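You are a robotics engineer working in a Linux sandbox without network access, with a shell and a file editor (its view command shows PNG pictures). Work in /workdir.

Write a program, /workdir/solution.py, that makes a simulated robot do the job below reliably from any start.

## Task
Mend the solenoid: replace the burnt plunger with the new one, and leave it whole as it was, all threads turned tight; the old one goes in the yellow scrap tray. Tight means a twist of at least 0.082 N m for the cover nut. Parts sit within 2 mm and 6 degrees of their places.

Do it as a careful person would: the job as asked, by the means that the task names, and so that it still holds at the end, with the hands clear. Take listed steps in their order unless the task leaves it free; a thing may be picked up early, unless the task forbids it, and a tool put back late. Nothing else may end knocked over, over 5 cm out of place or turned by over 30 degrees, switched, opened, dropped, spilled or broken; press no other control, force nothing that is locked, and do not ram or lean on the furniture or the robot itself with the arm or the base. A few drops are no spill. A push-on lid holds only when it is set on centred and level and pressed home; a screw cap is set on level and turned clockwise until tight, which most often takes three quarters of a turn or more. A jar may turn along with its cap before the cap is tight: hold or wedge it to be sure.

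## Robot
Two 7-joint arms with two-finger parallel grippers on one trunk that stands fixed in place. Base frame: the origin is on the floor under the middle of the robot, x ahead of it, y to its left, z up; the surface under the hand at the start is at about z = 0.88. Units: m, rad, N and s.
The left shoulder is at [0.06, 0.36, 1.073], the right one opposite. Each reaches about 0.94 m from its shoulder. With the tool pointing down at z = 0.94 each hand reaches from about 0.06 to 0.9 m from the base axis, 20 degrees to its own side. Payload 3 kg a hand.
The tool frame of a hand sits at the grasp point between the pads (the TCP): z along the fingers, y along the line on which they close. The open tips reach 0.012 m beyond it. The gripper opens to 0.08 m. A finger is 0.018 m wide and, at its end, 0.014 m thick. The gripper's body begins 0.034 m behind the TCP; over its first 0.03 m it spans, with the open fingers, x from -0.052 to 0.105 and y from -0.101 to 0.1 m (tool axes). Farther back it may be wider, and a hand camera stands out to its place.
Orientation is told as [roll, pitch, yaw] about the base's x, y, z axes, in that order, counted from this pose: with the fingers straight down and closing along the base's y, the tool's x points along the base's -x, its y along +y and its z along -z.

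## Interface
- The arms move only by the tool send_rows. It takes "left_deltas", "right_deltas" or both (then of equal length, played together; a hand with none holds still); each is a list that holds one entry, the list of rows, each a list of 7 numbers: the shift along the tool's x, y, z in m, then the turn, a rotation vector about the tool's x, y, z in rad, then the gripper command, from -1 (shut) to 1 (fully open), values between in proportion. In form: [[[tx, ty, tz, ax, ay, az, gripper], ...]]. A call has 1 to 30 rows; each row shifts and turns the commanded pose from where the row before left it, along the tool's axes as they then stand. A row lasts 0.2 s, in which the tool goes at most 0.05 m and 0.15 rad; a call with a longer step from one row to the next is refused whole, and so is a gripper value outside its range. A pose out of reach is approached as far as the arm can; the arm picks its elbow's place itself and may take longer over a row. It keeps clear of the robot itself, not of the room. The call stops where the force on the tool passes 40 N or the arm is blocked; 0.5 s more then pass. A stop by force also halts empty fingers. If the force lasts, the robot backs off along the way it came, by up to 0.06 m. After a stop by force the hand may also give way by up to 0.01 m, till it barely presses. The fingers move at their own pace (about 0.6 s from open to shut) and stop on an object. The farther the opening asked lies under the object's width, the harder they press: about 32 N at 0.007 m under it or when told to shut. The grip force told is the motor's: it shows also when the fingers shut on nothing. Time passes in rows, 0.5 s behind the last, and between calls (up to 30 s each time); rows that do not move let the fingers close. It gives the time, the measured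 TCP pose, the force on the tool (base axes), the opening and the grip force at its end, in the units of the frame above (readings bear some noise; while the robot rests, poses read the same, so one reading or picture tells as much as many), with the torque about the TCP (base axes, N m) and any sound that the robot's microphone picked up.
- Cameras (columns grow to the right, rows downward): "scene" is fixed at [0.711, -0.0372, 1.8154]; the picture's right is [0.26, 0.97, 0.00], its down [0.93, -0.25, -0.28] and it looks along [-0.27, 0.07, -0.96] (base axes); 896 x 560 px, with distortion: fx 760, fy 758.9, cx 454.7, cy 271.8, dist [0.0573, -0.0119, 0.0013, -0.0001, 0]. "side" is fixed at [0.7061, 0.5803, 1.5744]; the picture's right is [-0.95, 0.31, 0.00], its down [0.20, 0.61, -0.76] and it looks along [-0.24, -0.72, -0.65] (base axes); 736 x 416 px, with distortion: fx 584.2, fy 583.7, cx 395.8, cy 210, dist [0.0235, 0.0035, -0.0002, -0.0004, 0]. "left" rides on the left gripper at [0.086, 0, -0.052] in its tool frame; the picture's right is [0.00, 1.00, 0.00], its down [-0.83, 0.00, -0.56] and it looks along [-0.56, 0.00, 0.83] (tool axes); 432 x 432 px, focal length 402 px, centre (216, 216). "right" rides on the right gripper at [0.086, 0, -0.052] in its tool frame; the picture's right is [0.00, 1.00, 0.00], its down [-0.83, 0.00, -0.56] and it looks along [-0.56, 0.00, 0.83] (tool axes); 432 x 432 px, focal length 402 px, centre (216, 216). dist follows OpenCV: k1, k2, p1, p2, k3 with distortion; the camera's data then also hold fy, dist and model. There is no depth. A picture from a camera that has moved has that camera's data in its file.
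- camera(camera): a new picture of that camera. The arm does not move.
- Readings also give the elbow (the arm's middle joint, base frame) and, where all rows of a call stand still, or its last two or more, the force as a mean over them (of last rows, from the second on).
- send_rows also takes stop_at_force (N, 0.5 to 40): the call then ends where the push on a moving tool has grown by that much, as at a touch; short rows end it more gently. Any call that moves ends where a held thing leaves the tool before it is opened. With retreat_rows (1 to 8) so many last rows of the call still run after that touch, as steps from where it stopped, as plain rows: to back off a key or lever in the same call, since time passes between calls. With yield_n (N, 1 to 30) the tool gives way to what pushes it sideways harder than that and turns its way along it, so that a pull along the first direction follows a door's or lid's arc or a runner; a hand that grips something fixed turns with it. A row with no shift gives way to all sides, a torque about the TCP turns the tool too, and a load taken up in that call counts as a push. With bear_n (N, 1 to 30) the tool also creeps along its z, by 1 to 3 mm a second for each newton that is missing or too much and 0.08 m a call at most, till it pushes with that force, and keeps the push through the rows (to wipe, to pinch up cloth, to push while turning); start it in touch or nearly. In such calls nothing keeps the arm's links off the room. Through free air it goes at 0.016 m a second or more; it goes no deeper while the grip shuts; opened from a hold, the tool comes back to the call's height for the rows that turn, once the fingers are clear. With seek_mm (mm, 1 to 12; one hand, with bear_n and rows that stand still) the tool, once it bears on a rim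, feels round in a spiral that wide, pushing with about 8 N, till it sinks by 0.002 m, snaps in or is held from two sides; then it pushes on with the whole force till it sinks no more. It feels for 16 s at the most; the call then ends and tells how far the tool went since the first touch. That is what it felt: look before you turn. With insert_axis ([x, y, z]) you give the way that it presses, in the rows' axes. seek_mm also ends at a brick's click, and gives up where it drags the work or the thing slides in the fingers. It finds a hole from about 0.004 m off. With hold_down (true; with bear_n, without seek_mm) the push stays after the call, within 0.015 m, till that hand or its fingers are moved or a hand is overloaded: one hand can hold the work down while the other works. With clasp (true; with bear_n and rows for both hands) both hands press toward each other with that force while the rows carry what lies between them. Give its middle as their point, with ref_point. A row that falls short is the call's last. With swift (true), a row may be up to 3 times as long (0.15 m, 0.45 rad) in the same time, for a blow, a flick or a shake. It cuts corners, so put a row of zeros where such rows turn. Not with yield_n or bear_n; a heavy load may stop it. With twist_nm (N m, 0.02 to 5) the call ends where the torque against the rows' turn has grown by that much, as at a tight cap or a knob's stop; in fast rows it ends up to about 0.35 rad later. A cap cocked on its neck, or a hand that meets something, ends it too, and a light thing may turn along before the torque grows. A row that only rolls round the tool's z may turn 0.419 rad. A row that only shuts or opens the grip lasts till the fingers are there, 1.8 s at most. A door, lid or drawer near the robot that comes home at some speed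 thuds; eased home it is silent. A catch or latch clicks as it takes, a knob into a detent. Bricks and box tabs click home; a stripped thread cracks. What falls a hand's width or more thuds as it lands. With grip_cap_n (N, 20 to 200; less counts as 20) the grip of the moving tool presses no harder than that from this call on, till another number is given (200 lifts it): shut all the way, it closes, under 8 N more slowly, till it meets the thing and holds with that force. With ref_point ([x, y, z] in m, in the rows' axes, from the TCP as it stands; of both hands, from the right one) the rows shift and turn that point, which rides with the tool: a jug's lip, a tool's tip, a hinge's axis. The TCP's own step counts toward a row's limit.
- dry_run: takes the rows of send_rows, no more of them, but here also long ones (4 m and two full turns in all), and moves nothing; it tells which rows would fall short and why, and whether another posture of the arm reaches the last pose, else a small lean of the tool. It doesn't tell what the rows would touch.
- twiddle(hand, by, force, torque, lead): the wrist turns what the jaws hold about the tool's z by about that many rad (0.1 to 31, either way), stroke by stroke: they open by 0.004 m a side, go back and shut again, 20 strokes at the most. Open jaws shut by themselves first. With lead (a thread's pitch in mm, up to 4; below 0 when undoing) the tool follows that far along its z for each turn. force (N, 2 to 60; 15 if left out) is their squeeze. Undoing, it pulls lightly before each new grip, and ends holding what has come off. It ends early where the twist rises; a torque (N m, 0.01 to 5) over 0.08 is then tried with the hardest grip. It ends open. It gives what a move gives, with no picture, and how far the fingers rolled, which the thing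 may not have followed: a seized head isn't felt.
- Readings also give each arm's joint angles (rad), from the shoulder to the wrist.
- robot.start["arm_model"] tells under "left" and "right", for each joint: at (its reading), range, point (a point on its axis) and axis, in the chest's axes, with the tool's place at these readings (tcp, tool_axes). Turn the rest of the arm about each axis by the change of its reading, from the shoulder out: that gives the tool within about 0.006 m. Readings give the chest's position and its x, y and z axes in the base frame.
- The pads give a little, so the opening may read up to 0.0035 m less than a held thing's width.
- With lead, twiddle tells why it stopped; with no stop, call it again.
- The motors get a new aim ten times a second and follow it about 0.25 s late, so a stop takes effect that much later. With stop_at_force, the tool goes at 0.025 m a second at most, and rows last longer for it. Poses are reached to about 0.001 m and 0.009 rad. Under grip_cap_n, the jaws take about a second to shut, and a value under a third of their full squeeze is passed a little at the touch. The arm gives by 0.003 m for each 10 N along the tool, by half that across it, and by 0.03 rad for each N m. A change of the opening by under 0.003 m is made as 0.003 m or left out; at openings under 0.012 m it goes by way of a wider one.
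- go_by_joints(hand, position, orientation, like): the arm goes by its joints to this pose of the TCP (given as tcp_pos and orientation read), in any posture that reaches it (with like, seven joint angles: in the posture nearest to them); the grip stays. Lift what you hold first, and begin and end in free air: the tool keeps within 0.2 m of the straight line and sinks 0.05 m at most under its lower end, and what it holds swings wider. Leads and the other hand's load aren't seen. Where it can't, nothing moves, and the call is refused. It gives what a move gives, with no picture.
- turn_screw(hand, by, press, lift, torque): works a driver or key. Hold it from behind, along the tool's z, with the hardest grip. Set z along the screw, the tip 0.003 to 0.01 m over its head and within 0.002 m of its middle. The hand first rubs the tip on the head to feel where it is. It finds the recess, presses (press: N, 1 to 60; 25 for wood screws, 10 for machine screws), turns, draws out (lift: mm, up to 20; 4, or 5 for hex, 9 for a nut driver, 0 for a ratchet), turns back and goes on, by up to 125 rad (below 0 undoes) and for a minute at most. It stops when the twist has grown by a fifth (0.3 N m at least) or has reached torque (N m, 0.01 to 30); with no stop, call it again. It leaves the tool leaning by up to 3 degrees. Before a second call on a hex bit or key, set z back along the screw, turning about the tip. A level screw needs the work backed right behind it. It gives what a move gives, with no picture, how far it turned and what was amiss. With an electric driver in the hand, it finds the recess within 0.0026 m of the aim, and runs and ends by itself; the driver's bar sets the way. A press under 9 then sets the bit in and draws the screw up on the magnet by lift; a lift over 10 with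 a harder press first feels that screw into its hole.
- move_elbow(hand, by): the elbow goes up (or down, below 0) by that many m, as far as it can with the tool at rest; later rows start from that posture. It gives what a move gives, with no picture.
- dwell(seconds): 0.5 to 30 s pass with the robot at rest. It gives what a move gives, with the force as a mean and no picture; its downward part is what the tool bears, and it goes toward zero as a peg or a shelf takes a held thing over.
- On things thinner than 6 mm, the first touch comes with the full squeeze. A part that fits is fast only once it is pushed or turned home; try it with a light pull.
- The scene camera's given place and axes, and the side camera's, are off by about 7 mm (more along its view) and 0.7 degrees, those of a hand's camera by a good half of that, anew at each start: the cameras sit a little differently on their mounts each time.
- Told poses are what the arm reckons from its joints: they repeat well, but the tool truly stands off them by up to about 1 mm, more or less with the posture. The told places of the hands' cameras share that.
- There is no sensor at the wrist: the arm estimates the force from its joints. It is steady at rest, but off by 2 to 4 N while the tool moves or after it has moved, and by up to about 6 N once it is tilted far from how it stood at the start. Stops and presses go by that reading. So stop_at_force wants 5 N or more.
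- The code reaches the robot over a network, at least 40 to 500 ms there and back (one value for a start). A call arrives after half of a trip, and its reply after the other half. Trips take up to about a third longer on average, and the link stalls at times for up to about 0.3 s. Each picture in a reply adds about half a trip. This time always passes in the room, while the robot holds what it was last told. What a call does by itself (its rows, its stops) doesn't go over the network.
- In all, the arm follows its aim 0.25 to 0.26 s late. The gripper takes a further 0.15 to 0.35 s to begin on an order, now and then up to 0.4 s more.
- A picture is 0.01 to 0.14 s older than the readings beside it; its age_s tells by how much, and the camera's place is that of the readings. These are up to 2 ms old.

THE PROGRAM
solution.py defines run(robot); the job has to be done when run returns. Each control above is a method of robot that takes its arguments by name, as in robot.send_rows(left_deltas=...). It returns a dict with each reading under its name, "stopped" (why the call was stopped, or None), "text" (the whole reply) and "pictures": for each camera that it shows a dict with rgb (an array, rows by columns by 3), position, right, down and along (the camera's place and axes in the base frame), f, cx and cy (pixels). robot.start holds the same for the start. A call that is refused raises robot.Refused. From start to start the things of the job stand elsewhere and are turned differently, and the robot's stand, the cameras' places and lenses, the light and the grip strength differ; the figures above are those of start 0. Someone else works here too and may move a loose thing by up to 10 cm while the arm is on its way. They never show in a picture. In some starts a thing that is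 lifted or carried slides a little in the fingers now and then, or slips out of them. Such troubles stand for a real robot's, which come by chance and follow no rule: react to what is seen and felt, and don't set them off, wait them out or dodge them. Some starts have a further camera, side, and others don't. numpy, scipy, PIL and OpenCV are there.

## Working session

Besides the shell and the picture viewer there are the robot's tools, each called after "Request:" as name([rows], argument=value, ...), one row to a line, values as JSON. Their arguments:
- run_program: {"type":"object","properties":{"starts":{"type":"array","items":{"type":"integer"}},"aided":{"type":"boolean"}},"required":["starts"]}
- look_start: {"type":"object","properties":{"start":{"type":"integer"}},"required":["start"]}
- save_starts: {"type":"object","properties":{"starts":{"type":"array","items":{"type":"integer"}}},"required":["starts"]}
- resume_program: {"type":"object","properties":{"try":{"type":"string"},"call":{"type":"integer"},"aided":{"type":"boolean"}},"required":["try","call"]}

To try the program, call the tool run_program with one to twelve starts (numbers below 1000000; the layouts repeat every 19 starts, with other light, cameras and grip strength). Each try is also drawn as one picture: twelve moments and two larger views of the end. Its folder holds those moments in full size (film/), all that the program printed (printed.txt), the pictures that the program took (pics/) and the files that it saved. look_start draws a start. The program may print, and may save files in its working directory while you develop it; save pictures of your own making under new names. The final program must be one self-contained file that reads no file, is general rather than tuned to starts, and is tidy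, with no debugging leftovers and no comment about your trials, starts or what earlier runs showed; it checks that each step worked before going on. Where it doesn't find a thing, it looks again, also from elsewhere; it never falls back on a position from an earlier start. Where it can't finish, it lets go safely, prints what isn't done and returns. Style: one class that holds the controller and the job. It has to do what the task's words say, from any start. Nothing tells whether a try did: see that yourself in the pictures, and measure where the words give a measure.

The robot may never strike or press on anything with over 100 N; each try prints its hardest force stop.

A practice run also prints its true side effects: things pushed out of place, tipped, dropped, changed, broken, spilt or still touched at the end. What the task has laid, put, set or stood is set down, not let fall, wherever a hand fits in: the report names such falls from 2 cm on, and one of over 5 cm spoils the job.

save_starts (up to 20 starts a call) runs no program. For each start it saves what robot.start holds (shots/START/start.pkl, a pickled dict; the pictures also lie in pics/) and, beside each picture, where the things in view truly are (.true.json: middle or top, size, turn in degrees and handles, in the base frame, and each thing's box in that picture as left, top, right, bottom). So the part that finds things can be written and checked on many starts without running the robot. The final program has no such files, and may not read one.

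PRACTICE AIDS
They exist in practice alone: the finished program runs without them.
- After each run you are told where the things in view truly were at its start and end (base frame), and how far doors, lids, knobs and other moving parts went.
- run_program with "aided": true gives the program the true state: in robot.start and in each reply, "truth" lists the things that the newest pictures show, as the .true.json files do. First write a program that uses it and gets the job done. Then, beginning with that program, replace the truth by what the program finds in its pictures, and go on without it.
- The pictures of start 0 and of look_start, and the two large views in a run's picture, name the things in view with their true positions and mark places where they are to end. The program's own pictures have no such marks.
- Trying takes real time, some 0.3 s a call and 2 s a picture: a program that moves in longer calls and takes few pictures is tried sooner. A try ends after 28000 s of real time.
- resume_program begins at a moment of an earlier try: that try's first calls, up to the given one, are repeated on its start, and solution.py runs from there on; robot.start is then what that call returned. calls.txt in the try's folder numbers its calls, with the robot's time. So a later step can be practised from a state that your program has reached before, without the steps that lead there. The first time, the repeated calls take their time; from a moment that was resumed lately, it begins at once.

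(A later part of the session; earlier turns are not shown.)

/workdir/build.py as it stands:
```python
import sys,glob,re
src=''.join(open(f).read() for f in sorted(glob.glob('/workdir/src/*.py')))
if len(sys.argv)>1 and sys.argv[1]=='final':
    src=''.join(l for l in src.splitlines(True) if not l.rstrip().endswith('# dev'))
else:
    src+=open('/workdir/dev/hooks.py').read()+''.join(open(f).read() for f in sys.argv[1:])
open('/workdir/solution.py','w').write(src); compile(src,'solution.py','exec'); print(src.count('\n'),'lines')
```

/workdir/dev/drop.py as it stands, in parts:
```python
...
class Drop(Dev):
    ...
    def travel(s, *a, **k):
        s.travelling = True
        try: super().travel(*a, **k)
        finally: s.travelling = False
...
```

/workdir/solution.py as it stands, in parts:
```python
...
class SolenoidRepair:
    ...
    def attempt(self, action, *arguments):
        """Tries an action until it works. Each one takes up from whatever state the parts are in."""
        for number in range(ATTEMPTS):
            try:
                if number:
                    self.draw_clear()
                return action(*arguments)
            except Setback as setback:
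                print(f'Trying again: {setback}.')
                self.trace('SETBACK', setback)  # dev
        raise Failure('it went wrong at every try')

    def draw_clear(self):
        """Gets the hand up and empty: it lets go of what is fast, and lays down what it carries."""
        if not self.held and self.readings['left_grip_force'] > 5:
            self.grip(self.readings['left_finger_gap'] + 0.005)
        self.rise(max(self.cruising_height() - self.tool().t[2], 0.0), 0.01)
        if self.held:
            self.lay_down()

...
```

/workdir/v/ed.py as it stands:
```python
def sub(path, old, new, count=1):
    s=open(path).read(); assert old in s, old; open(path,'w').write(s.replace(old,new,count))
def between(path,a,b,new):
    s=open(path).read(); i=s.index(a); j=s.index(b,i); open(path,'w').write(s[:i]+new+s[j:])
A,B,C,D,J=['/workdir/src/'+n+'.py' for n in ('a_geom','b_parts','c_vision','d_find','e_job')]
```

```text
truly, at the end (base frame, m): solenoid body middle [0.683, 0.139, 0.927], turned -81.0 degrees; new plunger middle [0.765, -0.107, 0.911], turned -162.0 degrees; cover seal middle [0.684, 0.14, 0.954], turned -81.0 degrees; solenoid cover middle [0.685, 0.14, 0.966], turned -81.0 degrees; cover nut middle [0.537, -0.168, 1.031], turned -104.0 degrees; cover nut middle [0.653, 0.168, 0.965], turned -81.0 degrees; cover nut middle [0.664, 0.102, 0.965], turned -81.0 degrees; yellow scrap tray top [0.643, -0.204, 0.884], turned -76.0 degrees; wooden plunger block middle [0.574, -0.066, 0.891], turned -59.0 degrees; yellow scrap tray middle [0.643, -0.204, 0.894], turned -76.0 degrees; upper right drawer middle [0.641, 0.052, 0.736], slid to 0.0 (shut 0.0, open 0.32); vice jaw middle [0.91, -0.278, 0.958], slid to 0.03 (shut 0.0, open 0.09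); rusty rotor middle [0.863, 0.02, 0.929], turned -90.0 degrees; vice handle middle [0.91, -0.366, 0.942], turned to 2160.0 degrees (shut 0.0, open 6480.0)
truly, parts that move: upper right drawer slides from 0 (shut) to 320 (open) mm: 0 at the start, 0 to 0 on the way, 0 at the end; upper middle drawer slides from 0 (shut) to 320 (open) mm: 0 at the start, 0 to 0 on the way, 0 at the end; vice jaw slides from 0 (shut) to 90 (open) mm: 30 at the start, 30 to 30 on the way, 30 at the end; vice handle turns from 0 (shut) to 6480 (open) degrees: 2160 at the start, 2160 to 2160 on the way, 2160 at the end
Trying again: something is in the way of the cover nut.
Trying again: something is in the way of the cover nut.
Trying again: something is in the way of the cover nut.
Trying again: something is in the way of the cover nut.
Trying again: something is in the way of the cover nut.
Trying again: something is in the way of the cover nut.
Trying again: something is in the way of the cover nut.
Trying again: something is in the way of the cover nut.
Trying again: something is in the way of the cover nut.
Trying again: something is in the way of the cover nut.
Trying again: something is in the way of the cover nut.
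Trying again: something is in the way of the cover nut.
Trying again: something is in the way of the cover nut.
Trying again: something is in the way of the cover nut.
Trying again: something is in the way of the cover nut.
Trying again: something is in the way of the cover nut.
Giving up: it went wrong at every try. Not done: take off cover nut 1; take off cover nut 2; take off cover nut 3; take off the cover; take off the arc shield; put the burnt plunger in the scrap tray; fit the new plunger; fit the arc shield; fit the cover; screw on cover nut 1; screw on cover nut 2; screw on cover nut 3.
Trying again: something is in the way of the cover nut.
Trying again: something is in the way of the cover nut.
Trying again: something is in the way of the cover nut.
Trying again: something is in the way of the cover nut.
Trying again: something is in the way of the cover nut.
Trying again: something is in the way of the cover nut.
Trying again: something is in the way of the cover nut.
Trying again: something is in the way of the cover nut.
Trying again: something is in the way of the cover nut.
Trying again: something is in the way of the cover nut.
Trying again: something is in the way of the cover nut.
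Trying again: something is in the way of the cover nut.
Trying again: something is in the way of the cover nut.
Trying again: something is in the way of the cover nut.
Trying again: something is in the way of the cover nut.
Trying again: something is in the way of the cover nut.
The hand stays where it is: it went wrong at every try.

start 166: the program ran to its end; ended at 816 s after 356 calls; force stops 0; side effects: sol worn was dropped, not set down; picture: runs/030_start166/film.png
truly, at the start (base frame, m): solenoid body middle [0.563, 0.284, 0.927], turned -79.0 degrees; new plunger middle [0.619, 0.17, 0.911], turned -152.0 degrees; cover seal middle [0.564, 0.284, 0.954], turned -79.0 degrees; solenoid cover middle [0.565, 0.285, 0.966], turned -79.0 degrees; cover nut middle [0.595, 0.29, 0.965], turned -79.0 degrees; cover nut middle [0.532, 0.312, 0.965], turned -79.0 degrees; cover nut middle [0.545, 0.246, 0.965], turned -79.0 degrees; yellow scrap tray top [0.595, -0.108, 0.884], turned -111.0 degrees; yellow scrap tray middle [0.595, -0.108, 0.894], turned -111.0 degrees; wooden plunger block middle [0.632, 0.082, 0.891], turned -125.0 degrees; fitted regulator middle [0.791, 0.6, 1.022], turned -90.0 degrees; shaft nut middle [0.815, 0.38, 1.026], turned -70.0 degrees; ribbed pulley middle [0.815, 0.38, 1.017], turned -70.0 degrees; pulley-up alternator middle [0.815, 0.38, 0.956], turned -70.0 degrees; rusty rotor middle [0.813, 0.12, 0.929], turned -90.0 degrees; clean alternator middle [0.82, 0.6, 0.956], turned -90.0 degrees
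truly, at the end (base frame, m): solenoid body middle [0.564, 0.285, 0.927], turned -77.0 degrees; new plunger middle [0.619, 0.17, 0.911], turned -152.0 degrees; arc shield middle [0.611, 0.337, 0.89], turned -53.0 degrees; cover seal middle [0.565, 0.286, 0.954], turned -77.0 degrees; solenoid cover middle [0.656, 0.23, 0.889], turned -172.0 degrees; cover nut middle [0.54, 0.459, 0.885], turned -167.0 degrees; cover nut middle [0.516, 0.051, 0.885], turned -80.0 degrees; cover nut middle [0.533, 0.168, 0.885], turned 144.0 degrees; burnt plunger middle [0.513, 0.111, 0.897], turned 122.0 degrees; yellow scrap tray top [0.595, -0.108, 0.884], turned -111.0 degrees
truly, parts that move: upper right drawer slides from 0 (shut) to 320 (open) mm: 0 at the start, 0 to 0 on the way, 0 at the end; upper middle drawer slides from 0 (shut) to 320 (open) mm: 0 at the start, 0 to 0 on the way, 0 at the end; vice jaw slides from 0 (shut) to 90 (open) mm: 30 at the start, 30 to 30 on the way, 30 at the end; lower right drawer slides from 0 (shut) to 320 (open) mm: 0 at the start, 0 to 0 on the way, 0 at the end
Trying again: the cover nut slipped out of the fingers.
Trying again: something is in the way of the cover nut.
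Trying again: something is in the way of the cover nut.
Trying again: something is in the way of the cover nut.
Trying again: something is in the way of the cover nut.
Trying again: the cover nut slipped out of the fingers.
Trying again: something is in the way of the cover nut.
Trying again: something is in the way of the cover nut.
Trying again: something is in the way of the cover nut.
Trying again: the cover nut slipped out of the fingers.
Trying again: the cover slipped out of the fingers.
Trying again: the arc shield slipped out of the fingers.
Trying again: the burnt plunger slipped out of the fingers.
Trying again: the arm does not get above the burnt plunger.
Trying again: the arm does not get above the burnt plunger.
Trying again: the arm does not get above the burnt plunger.
Trying again: the arm does not get above the burnt plunger.
Trying again: the arm does not get above the burnt plunger.
Trying again: the arm does not get above the burnt plunger.
Trying again: the arm does not get above the burnt plunger.
Trying again: the arm does not get above the burnt plunger.
Trying again: the arm does not get above the burnt plunger.
Trying again: the arm does not get above the burnt plunger.
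Trying again: the arm does not get above the burnt plunger.
Trying again: the arm does not get above the burnt plunger.
Trying again: the arm does not get above the burnt plunger.
Trying again: the arm does not get above the burnt plunger.
Trying again: the arm does not get above the burnt plunger.
Giving up: it went wrong at every try. Not done: put the burnt plunger in the scrap tray; fit the new plunger; fit the arc shield; fit the cover; screw on cover nut 1; screw on cover nut 2; screw on cover nut 3.

start 167: the program ran to its end; ended at 418 s after 153 calls; force stops 0; side effects: none; picture: runs/030_start167/film.png
truly, at the start (base frame, m): solenoid body middle [0.546, 0.014, 0.927], turned -85.0 degrees; new plunger middle [0.554, 0.144, 0.911], turned 51.0 degrees; cover seal middle [0.547, 0.014, 0.954], turned -85.0 degrees; solenoid cover middle [0.548, 0.015, 0.966], turned -85.0 degrees; cover nut middle [0.579, 0.017, 0.965], turned -85.0 degrees; cover nut middle [0.518, 0.045, 0.965], turned -85.0 degrees; cover nut middle [0.524, -0.021, 0.965], turned -85.0 degrees; yellow scrap tray top [0.544, -0.21, 0.884], turned -93.0 degrees; yellow scrap tray middle [0.544, -0.21, 0.894], turned -93.0 degrees; vice jaw middle [0.86, -0.328, 0.958], slid to 0.03 (shut 0.0, open 0.09); wooden plunger block middle [0.539, -0.1, 0.891], turned -83.0 degrees; shaft nut middle [0.815, 0.23, 1.026], turned -70.0 degrees; ribbed pulley middle [0.815, 0.23, 1.017], turned -70.0 degrees; vice handle middle [0.86, -0.415, 0.942], turned to 2160.0 degrees (shut 0.0, open 6480.0); pulley-up alternator middle [0.815, 0.23, 0.956], turned -70.0 degrees; rusty rotor middle [0.813, -0.03, 0.929], turned -90.0 degrees
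truly, at the end (base frame, m): solenoid body middle [0.548, 0.014, 0.927], turned -84.0 degrees; new plunger middle [0.554, 0.144, 0.911], turned 51.0 degrees; cover seal middle [0.55, 0.014, 0.954], turned -84.0 degrees; solenoid cover middle [0.551, 0.014, 0.966], turned -84.0 degrees; cover nut middle [0.615, 0.329, 0.885], turned -95.0 degrees; cover nut middle [0.52, 0.044, 0.965], turned -84.0 degrees; cover nut middle [0.527, -0.022, 0.965], turned -84.0 degrees; yellow scrap tray top [0.544, -0.21, 0.884], turned -93.0 degrees
truly, parts that move: vice jaw slides from 0 (shut) to 90 (open) mm: 30 at the start, 30 to 30 on the way, 30 at the end; vice handle turns from 0 (shut) to 6480 (open) degrees: 2160 at the start, 2160 to 2160 on the way, 2160 at the end; upper right drawer slides from 0 (shut) to 320 (open) mm: 0 at the start, 0 to 0 on the way, 0 at the end; upper middle drawer slides from 0 (shut) to 320 (open) mm: 0 at the start, 0 to 0 on the way, 0 at the end
Trying again: something is in the way of the cover nut.
Trying again: something is in the way of the cover nut.
Trying again: something is in the way of the cover nut.
Trying again: something is in the way of the cover nut.
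Trying again: something is in the way of the cover nut.
Trying again: something is in the way of the cover nut.
Trying again: something is in the way of the cover nut.
Trying again: something is in the way of the cover nut.
Trying again: something is in the way of the cover nut.
Trying again: something is in the way of the cover nut.
Trying again: something is in the way of the cover nut.
Trying again: something is in the way of the cover nut.
Trying again: something is in the way of the cover nut.
Trying again: something is in the way of the cover nut.
Trying again: something is in the way of the cover nut.
Trying again: something is in the way of the cover nut.
Giving up: it went wrong at every try. Not done: take off cover nut 1; take off cover nut 2; take off cover nut 3; take off the cover; take off the arc shield; put the burnt plunger in the scrap tray; fit the new plunger; fit the arc shield; fit the cover; screw on cover nut 1; screw on cover nut 2; screw on cover nut 3.
Trying again: something is in the way of the cover nut.
Trying again: something is in the way of the cover nut.
Trying again: something is in the way of the cover nut.
Trying again: something is in the way of the cover nut.
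Trying again: something is in the way of the cover nut.
Trying again: something is in the way of the cover nut.
Trying again: something is in the way of the cover nut.
Trying again: something is in the way of the cover nut.
Trying again: something is in the way of the cover nut.
Trying again: something is in the way of the cover nut.
Trying again: the cover nut slipped out of the fingers.

start 168: the program ran to its end; ended at 558 s after 167 calls; force stops 0; side effects: sol nut is still touched; picture: runs/030_start168/film.png
truly, at the start (base frame, m): solenoid body middle [0.658, 0.147, 0.927], turned -165.0 degrees; new plunger middle [0.538, -0.064, 0.911], turned -114.0 degrees; cover seal middle [0.658, 0.146, 0.954], turned -165.0 degrees; solenoid cover middle [0.658, 0.145, 0.966], turned -165.0 degrees; cover nut middle [0.666, 0.115, 0.965], turned -165.0 degrees; cover nut middle [0.683, 0.179, 0.965], turned -165.0 degrees; cover nut middle [0.619, 0.162, 0.965], turned -165.0 degrees; yellow scrap tray top [0.379, -0.189, 0.884], turned -152.0 degrees; rusty rotor middle [0.695, -0.172, 0.929], turned -135.0 degrees; wooden plunger block middle [0.472, 0.012, 0.891], turned -123.0 degrees; yellow scrap tray middle [0.379, -0.189, 0.894], turned -152.0 degrees; bright rotor middle [0.78, -0.087, 0.929], turned -135.0 degrees; shaft nut middle [0.88, 0.011, 1.026], turned -115.0 degrees; vice jaw middle [0.518, -0.416, 0.958], slid to 0.03 (shut 0.0, open 0.09); ribbed pulley middle [0.88, 0.011, 1.017], turned -115.0 degrees
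truly, at the end (base frame, m): solenoid body middle [0.659, 0.148, 0.927], turned -164.0 degrees; new plunger middle [0.538, -0.064, 0.911], turned -114.0 degrees; cover seal middle [0.66, 0.147, 0.954], turned -164.0 degrees; solenoid cover middle [0.66, 0.146, 0.966], turned -164.0 degrees; cover nut middle [0.669, 0.116, 0.965], turned -164.0 degrees; cover nut middle [0.792, 0.244, 1.033], turned 81.0 degrees; cover nut middle [0.621, 0.162, 0.965], turned -164.0 degrees; yellow scrap tray top [0.379, -0.189, 0.884], turned -152.0 degrees; fitted regulator middle [1.019, 0.183, 1.022], turned -135.0 degrees; shaft nut middle [0.88, 0.011, 1.026], turned -115.0 degrees; ribbed pulley middle [0.88, 0.011, 1.017], turned -115.0 degrees; pulley-up alternator middle [0.88, 0.011, 0.956], turned -115.0 degrees; clean alternator middle [1.039, 0.163, 0.956], turned -135.0 degrees; bright rotor middle [0.78, -0.087, 0.929], turned -135.0 degrees; wire brush middle [1.091, 0.028, 0.903], turned -133.0 degrees; wooden plunger block middle [0.472, 0.012, 0.891], turned -123.0 degrees
truly, parts that move: vice jaw slides from 0 (shut) to 90 (open) mm: 30 at the start, 30 to 30 on the way, 30 at the end; upper right drawer slides from 0 (shut) to 320 (open) mm: 0 at the start, 0 to 0 on the way, 0 at the end; vice handle turns from 0 (shut) to 6480 (open) degrees: 2160 at the start, 2160 to 2160 on the way, 2160 at the end
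Trying again: something is in the way of the cover nut.
Trying again: something is in the way of the cover nut.
Trying again: something is in the way of the cover nut.
Trying again: something is in the way of the cover nut.
Trying again: something is in the way of the cover nut.
Trying again: something is in the way of the cover nut.
Trying again: something is in the way of the cover nut.
Trying again: something is in the way of the cover nut.
Trying again: something is in the way of the cover nut.
Trying again: something is in the way of the cover nut.
Trying again: something is in the way of the cover nut.
Trying again: something is in the way of the cover nut.
Trying again: something is in the way of the cover nut.
Trying again: something is in the way of the cover nut.
Trying again: something is in the way of the cover nut.
Trying again: something is in the way of the cover nut.
Giving up: it went wrong at every try. Not done: take off cover nut 1; take off cover nut 2; take off cover nut 3; take off the cover; take off the arc shield; put the burnt plunger in the scrap tray; fit the new plunger; fit the arc shield; fit the cover; screw on cover nut 1; screw on cover nut 2; screw on cover nut 3.
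Trying again: something is in the way of the cover nut.
Trying again: something is in the way of the cover nut.
Trying again: something is in the way of the cover nut.
Trying again: something is in the way of the cover nut.
Trying again: something is in the way of the cover nut.
Trying again: something is in the way of the cover nut.
Trying again: something is in the way of the cover nut.
Trying again: something is in the way of the cover nut.
Trying again: something is in the way of the cover nut.
Trying again: something is in the way of the cover nut.
Trying again: something is in the way of the cover nut.
Trying again: something is in the way of the cover nut.
Trying again: something is in the way of the cover nut.
Trying again: something is in the way of the cover nut.
Trying again: something is in the way of the cover nut.
Trying again: something is in the way of the cover nut.
The hand stays where it is: it went wrong at every try.

start 170: the program ran to its end; ended at 441 s after 148 calls; force stops 0; side effects: sol nut is still touched; picture: runs/030_start170/film.png
truly, at the start (base frame, m): solenoid body middle [0.73, 0.254, 0.927], turned -100.0 degrees; new plunger middle [0.627, 0.253, 0.911], turned -144.0 degrees; cover seal middle [0.731, 0.254, 0.954], turned -100.0 degrees; solenoid cover middle [0.732, 0.254, 0.966], turned -100.0 degrees; cover nut middle [0.762, 0.248, 0.965], turned -100.0 degrees; cover nut middle [0.711, 0.291, 0.965], turned -100.0 degrees; cover nut middle [0.7, 0.226, 0.965], turned -100.0 degrees; yellow scrap tray top [0.767, -0.001, 0.884], turned -92.0 degrees; wooden plunger block middle [0.627, 0.096, 0.891], turned -116.0 degrees; yellow scrap tray middle [0.767, -0.001, 0.894], turned -92.0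 degrees
truly, at the end (base frame, m): solenoid body middle [0.729, 0.256, 0.927], turned -99.0 degrees; new plunger middle [0.627, 0.253, 0.911], turned -144.0 degrees; cover seal middle [0.73, 0.256, 0.954], turned -99.0 degrees; solenoid cover middle [0.731, 0.256, 0.966], turned -99.0 degrees; cover nut middle [0.761, 0.251, 0.965], turned -99.0 degrees; cover nut middle [0.655, 0.45, 1.031], turned 99.0 degrees; cover nut middle [0.699, 0.227, 0.965], turned -99.0 degrees; yellow scrap tray top [0.767, -0.001, 0.884], turned -92.0 degrees; shaft nut middle [0.915, 0.43, 1.026], turned -70.0 degrees; ribbed pulley middle [0.915, 0.43, 1.017], turned -70.0 degrees; pulley-up alternator middle [0.915, 0.43, 0.956], turned -70.0 degrees; bright rotor middle [0.913, 0.29, 0.929], turned -90.0 degrees; clean alternator middle [0.92, 0.65, 0.956], turned -90.0 degrees; wooden plunger block middle [0.627, 0.096, 0.891], turned -116.0 degrees; upper right drawer middle [0.691, 0.202, 0.736], slid to 0.0 (shut 0.0, open 0.32); rusty rotor middle [0.913, 0.17, 0.929], turned -90.0 degrees
truly, parts that move: upper right drawer slides from 0 (shut) to 320 (open) mm: 0 at the start, 0 to 0 on the way, 0 at the end; upper middle drawer slides from 0 (shut) to 320 (open) mm: 0 at the start, 0 to 0 on the way, 0 at the end; vice jaw slides from 0 (shut) to 90 (open) mm: 30 at the start, 30 to 30 on the way, 30 at the end; vice handle turns from 0 (shut) to 6480 (open) degrees: 2160 at the start, 2160 to 2160 on the way, 2160 at the end
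Trying again: something is in the way of the cover nut.
Trying again: something is in the way of the cover nut.
Trying again: something is in the way of the cover nut.
Trying again: something is in the way of the cover nut.
Trying again: something is in the way of the cover nut.
Trying again: something is in the way of the cover nut.
Trying again: something is in the way of the cover nut.
Trying again: something is in the way of the cover nut.
Trying again: something is in the way of the cover nut.
Trying again: something is in the way of the cover nut.
Trying again: something is in the way of the cover nut.
Trying again: something is in the way of the cover nut.
Trying again: something is in the way of the cover nut.
Trying again: something is in the way of the cover nut.
Trying again: something is in the way of the cover nut.
Trying again: something is in the way of the cover nut.
Giving up: it went wrong at every try. Not done: take off cover nut 1; take off cover nut 2; take off cover nut 3; take off the cover; take off the arc shield; put the burnt plunger in the scrap tray; fit the new plunger; fit the arc shield; fit the cover; screw on cover nut 1; screw on cover nut 2; screw on cover nut 3.
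Trying again: something is in the way of the cover nut.
Trying again: something is in the way of the cover nut.
Trying again: something is in the way of the cover nut.
Trying again: something is in the way of the cover nut.
Trying again: something is in the way of the cover nut.
Trying again: something is in the way of the cover nut.
Trying again: something is in the way of the cover nut.
Trying again: something is in the way of the cover nut.
Trying again: something is in the way of the cover nut.
Trying again: something is in the way of the cover nut.
Trying again: something is in the way of the cover nut.
Trying again: something is in the way of the cover nut.
Trying again: something is in the way of the cover nut.
Trying again: something is in the way of the cover nut.
Trying again: something is in the way of the cover nut.
Trying again: something is in the way of the cover nut.
The hand stays where it is: it went wrong at every try.

start 172: the program ran to its end; ended at 409 s after 152 calls; force stops 0; side effects: sol nut is still touched; picture: runs/030_start172/film.png
truly, at the start (base frame, m): solenoid body middle [0.585, 0.065, 0.927], turned -116.0 degrees; new plunger middle [0.696, 0.054, 0.911], turned 170.0 degrees; cover seal middle [0.586, 0.064, 0.954], turned -116.0 degrees; solenoid cover middle [0.587, 0.064, 0.966], turned -116.0 degrees; cover nut middle [0.615, 0.05, 0.965], turned -116.0 degrees; cover nut middle [0.577, 0.105, 0.965], turned -116.0 degrees; cover nut middle [0.548, 0.045, 0.965], turned -116.0 degrees; yellow scrap tray top [0.655, -0.192, 0.884], turned -117.0 degrees; yellow scrap tray middle [0.655, -0.192, 0.894], turned -117.0 degrees; wooden plunger block middle [0.637, -0.059, 0.891], turned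 -107.0 degrees; vice jaw middle [0.91, -0.278, 0.958], slid to 0.03 (shut 0.0, open 0.09); vice handle middle [0.91, -0.366, 0.942], turned to 2160.0 degrees (shut 0.0, open 6480.0); shaft nut middle [0.865, 0.28, 1.026], turned -70.0 degrees; ribbed pulley middle [0.865, 0.28, 1.017], turned -70.0 degrees; pulley-up alternator middle [0.865, 0.28, 0.956], turned -70.0 degrees; bright rotor middle [0.863, 0.14, 0.929], turned -90.0 degrees
truly, at the end (base frame, m): solenoid body middle [0.585, 0.067, 0.927], turned -114.0 degrees; new plunger middle [0.696, 0.054, 0.911], turned 170.0 degrees; cover seal middle [0.586, 0.066, 0.954], turned -114.0 degrees; solenoid cover middle [0.587, 0.066, 0.966], turned -114.0 degrees; cover nut middle [0.615, 0.053, 0.965], turned -114.0 degrees; cover nut middle [0.578, -0.157, 1.032], turned 16.0 degrees; cover nut middle [0.549, 0.046, 0.965], turned -114.0 degrees; yellow scrap tray top [0.655, -0.192, 0.884], turned -117.0 degrees; yellow scrap tray middle [0.655, -0.192, 0.894], turned -117.0 degrees; wooden plunger block middle [0.637, -0.059, 0.891], turned -107.0 degrees; rusty rotor middle [0.863, 0.02, 0.929], turned -90.0 degrees; vice jaw middle [0.91, -0.278, 0.958], slid to 0.03 (shut 0.0, open 0.09); upper right drawer middle [0.641, 0.052, 0.736], slid to 0.0 (shut 0.0, open 0.32); vice handle middle [0.91, -0.366, 0.942], turned to 2160.0 degrees (shut 0.0, open 6480.0); bright rotor middle [0.863, 0.14, 0.929], turned -90.0 degrees
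truly, parts that move: vice jaw slides from 0 (shut) to 90 (open) mm: 30 at the start, 30 to 30 on the way, 30 at the end; vice handle turns from 0 (shut) to 6480 (open) degrees: 2160 at the start, 2160 to 2160 on the way, 2160 at the end; upper right drawer slides from 0 (shut) to 320 (open) mm: 0 at the start, 0 to 0 on the way, 0 at the end
Trying again: something is in the way of the cover nut.
Trying again: something is in the way of the cover nut.
Trying again: something is in the way of the cover nut.
Trying again: something is in the way of the cover nut.
Trying again: something is in the way of the cover nut.
Trying again: something is in the way of the cover nut.
Trying again: something is in the way of the cover nut.
Trying again: something is in the way of the cover nut.
Trying again: something is in the way of the cover nut.
Trying again: something is in the way of the cover nut.
Trying again: something is in the way of the cover nut.
Trying again: something is in the way of the cover nut.
Trying again: something is in the way of the cover nut.
Trying again: something is in the way of the cover nut.
Trying again: something is in the way of the cover nut.
Trying again: something is in the way of the cover nut.
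Giving up: it went wrong at every try. Not done: take off cover nut 1; take off cover nut 2; take off cover nut 3; take off the cover; take off the arc shield; put the burnt plunger in the scrap tray; fit the new plunger; fit the arc shield; fit the cover; screw on cover nut 1; screw on cover nut 2; screw on cover nut 3.
Trying again: something is in the way of the cover nut.
Trying again: something is in the way of the cover nut.
Trying again: something is in the way of the cover nut.
Trying again: something is in the way of the cover nut.
Trying again: something is in the way of the cover nut.
Trying again: something is in the way of the cover nut.
Trying again: something is in the way of the cover nut.
Trying again: something is in the way of the cover nut.
Trying again: something is in the way of the cover nut.
Trying again: something is in the way of the cover nut.
Trying again: something is in the way of the cover nut.
Trying again: something is in the way of the cover nut.
Trying again: something is in the way of the cover nut.
Trying again: something is in the way of the cover nut.
Trying again: something is in the way of the cover nut.
Trying again: something is in the way of the cover nut.
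The hand stays where it is: it went wrong at every try.

start 173: the program ran to its end; ended at 457 s after 156 calls; force stops 0; side effects: sol nut is still touched; picture: runs/030_start173/film.png
truly, at the start (base frame, m): solenoid body middle [0.625, 0.125, 0.927], turned -123.0 degrees; new plunger middle [0.619, -0.03, 0.911], turned 176.0 degrees; cover seal middle [0.626, 0.124, 0.954], turned -123.0 degrees; solenoid cover middle [0.627, 0.124, 0.966], turned -123.0 degrees; cover nut middle [0.653, 0.107, 0.965], turned -123.0 degrees; cover nut middle [0.623, 0.166, 0.965], turned -123.0 degrees; cover nut middle [0.587, 0.11, 0.965], turned -123.0 degrees; yellow scrap tray top [0.552, -0.156, 0.884], turned -80.0 degrees; wooden plunger block middle [0.513, 0.003, 0.891], turned -104.0 degrees; yellow scrap tray middle [0.552, -0.156, 0.894], turned -80.0 degrees; shaft nut middle [0.815, 0.33, 1.026], turned -70.0 degrees; ribbed pulley middle [0.815, 0.33, 1.017], turned -70.0 degrees; pulley-up alternator middle [0.815, 0.33, 0.956], turned -70.0 degrees; bright rotor middle [0.813, 0.19, 0.929], turned -90.0 degrees
truly, at the end (base frame, m): solenoid body middle [0.626, 0.128, 0.927], turned -121.0 degrees; new plunger middle [0.619, -0.03, 0.911], turned 176.0 degrees; cover seal middle [0.627, 0.127, 0.954], turned -121.0 degrees; solenoid cover middle [0.628, 0.127, 0.966], turned -121.0 degrees; cover nut middle [0.654, 0.111, 0.965], turned -121.0 degrees; cover nut middle [0.69, 0.4, 1.03], turned 93.0 degrees; cover nut middle [0.588, 0.112, 0.965], turned -121.0 degrees; yellow scrap tray top [0.552, -0.156, 0.884], turned -80.0 degrees; shaft nut middle [0.815, 0.33, 1.026], turned -70.0 degrees; ribbed pulley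 middle [0.815, 0.33, 1.017], turned -70.0 degrees; pulley-up alternator middle [0.815, 0.33, 0.956], turned -70.0 degrees; regulator screw middle [0.801, 0.526, 1.009], turned -90.0 degrees; fitted regulator middle [0.791, 0.55, 1.022], turned -90.0 degrees; clean alternator middle [0.82, 0.55, 0.956], turned -90.0 degrees; bright rotor middle [0.813, 0.19, 0.929], turned -90.0 degrees; rusty rotor middle [0.813, 0.07, 0.929], turned -90.0 degrees
truly, parts that move: upper right drawer slides from 0 (shut) to 320 (open) mm: 0 at the start, 0 to 0 on the way, 0 at the end; vice jaw slides from 0 (shut) to 90 (open) mm: 30 at the start, 30 to 30 on the way, 30 at the end; upper middle drawer slides from 0 (shut) to 320 (open) mm: 0 at the start, 0 to 0 on the way, 0 at the end
Trying again: something is in the way of the cover nut.
Trying again: something is in the way of the cover nut.
Trying again: something is in the way of the cover nut.
Trying again: something is in the way of the cover nut.
Trying again: something is in the way of the cover nut.
Trying again: something is in the way of the cover nut.
Trying again: something is in the way of the cover nut.
Trying again: something is in the way of the cover nut.
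Trying again: something is in the way of the cover nut.
Trying again: something is in the way of the cover nut.
Trying again: something is in the way of the cover nut.
Trying again: something is in the way of the cover nut.
Trying again: something is in the way of the cover nut.
Trying again: something is in the way of the cover nut.
Trying again: something is in the way of the cover nut.
Trying again: something is in the way of the cover nut.
Giving up: it went wrong at every try. Not done: take off cover nut 1; take off cover nut 2; take off cover nut 3; take off the cover; take off the arc shield; put the burnt plunger in the scrap tray; fit the new plunger; fit the arc shield; fit the cover; screw on cover nut 1; screw on cover nut 2; screw on cover nut 3.
Trying again: something is in the way of the cover nut.
Trying again: something is in the way of the cover nut.
Trying again: something is in the way of the cover nut.
Trying again: something is in the way of the cover nut.
Trying again: something is in the way of the cover nut.
Trying again: something is in the way of the cover nut.
Trying again: something is in the way of the cover nut.
Trying again: something is in the way of the cover nut.
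Trying again: something is in the way of the cover nut.
Trying again: something is in the way of the cover nut.
Trying again: something is in the way of the cover nut.
Trying again: something is in the way of the cover nut.
Trying again: something is in the way of the cover nut.
Trying again: something is in the way of the cover nut.
Trying again: something is in the way of the cover nut.
Trying again: something is in the way of the cover nut.
The hand stays where it is: it went wrong at every try.

start 178: the program ran to its end; ended at 670 s after 245 calls; force stops 0; side effects: none; picture: runs/030_start178/film.png
truly, at the start (base frame, m): solenoid body middle [0.723, 0.068, 0.927], turned -88.0 degrees; new plunger middle [0.555, 0.191, 0.911], turned -42.0 degrees; cover seal middle [0.724, 0.068, 0.954], turned -88.0 degrees; solenoid cover middle [0.725, 0.068, 0.966], turned -88.0 degrees; cover nut middle [0.756, 0.069, 0.965], turned -88.0 degrees; cover nut middle [0.697, 0.1, 0.965], turned -88.0 degrees; cover nut middle [0.7, 0.033, 0.965], turned -88.0 degrees; yellow scrap tray top [0.684, -0.125, 0.884], turned -123.0 degrees; shaft nut middle [0.865, 0.33, 1.026], turned -70.0 degrees; ribbed pulley middle [0.865, 0.33, 1.017], turned -70.0 degrees; yellow scrap tray middle [0.684, -0.125, 0.894], turned -123.0 degrees; pulley-up alternator middle [0.865, 0.33, 0.956], turned -70.0 degrees; bright rotor middle [0.863, 0.19, 0.929], turned -90.0 degrees; wooden plunger block middle [0.619, 0.0, 0.891], turned -80.0 degrees; vice jaw middle [0.91, -0.228, 0.958], slid to 0.03 (shut 0.0, open 0.09); vice handle middle [0.91, -0.316, 0.942], turned to 2160.0 degrees (shut 0.0, open 6480.0)
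truly, at the end (base frame, m): solenoid body middle [0.725, 0.065, 0.927], turned -82.0 degrees; new plunger middle [0.555, 0.191, 0.911], turned -42.0 degrees; cover seal middle [0.727, 0.065, 0.954], turned -82.0 degrees; solenoid cover middle [0.728, 0.065, 0.966], turned -82.0 degrees; cover nut middle [0.681, 0.221, 0.885], turned 16.0 degrees; cover nut middle [0.697, 0.278, 0.885], turned 66.0 degrees; cover nut middle [0.538, 0.442, 0.885], turned -82.0 degrees; yellow scrap tray top [0.684, -0.125, 0.884], turned -123.0 degrees
truly, parts that move: vice jaw slides from 0 (shut) to 90 (open) mm: 30 at the start, 30 to 30 on the way, 30 at the end; vice handle turns from 0 (shut) to 6480 (open) degrees: 2160 at the start, 2160 to 2160 on the way, 2160 at the end; upper right drawer slides from 0 (shut) to 320 (open) mm: 0 at the start, 0 to 0 on the way, 0 at the end; upper middle drawer slides from 0 (shut) to 320 (open) mm: 0 at the start, 0 to 0 on the way, 0 at the end
Trying again: the cover nut slipped out of the fingers.
Trying again: the cover nut slipped out of the fingers.
Trying again: something is in the way of the cover nut.
Trying again: something is in the way of the cover nut.
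Trying again: something is in the way of the cover nut.
Trying again: something is in the way of the cover nut.
Trying again: something is in the way of the cover nut.
Trying again: something is in the way of the cover nut.
Trying again: something is in the way of the cover nut.
Trying again: something is in the way of the cover nut.
Trying again: something is in the way of the cover nut.
Trying again: something is in the way of the cover nut.
Trying again: something is in the way of the cover nut.
Trying again: something is in the way of the cover nut.
Trying again: something is in the way of the cover nut.
Trying again: something is in the way of the cover nut.
Trying again: something is in the way of the cover nut.
Trying again: the cover nut slipped out of the fingers.
Giving up: it went wrong at every try. Not done: take off cover nut 3; take off the cover; take off the arc shield; put the burnt plunger in the scrap tray; fit the new plunger; fit the arc shield; fit the cover; screw on cover nut 1; screw on cover nut 2; screw on cover nut 3.
```

```bash
cd /workdir && sed -i 's/try: super().travel(\*a, \*\*k)/try: return super().travel(*a, **k)/' dev/drop.py && python - <<'E'
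exec(open('v/ed.py').read())
sub(J,"""        try:
            self.draw_clear()
        except Failure:
            if self.held:""","""        try:
            self.attempt(self.draw_clear)
        except Failure:
            if self.held:""")
E
python build.py dev/drop.py; grep -n "super().travel" solution.py
```

```text
1777 lines
1763:        try: return super().travel(*a, **k)
```

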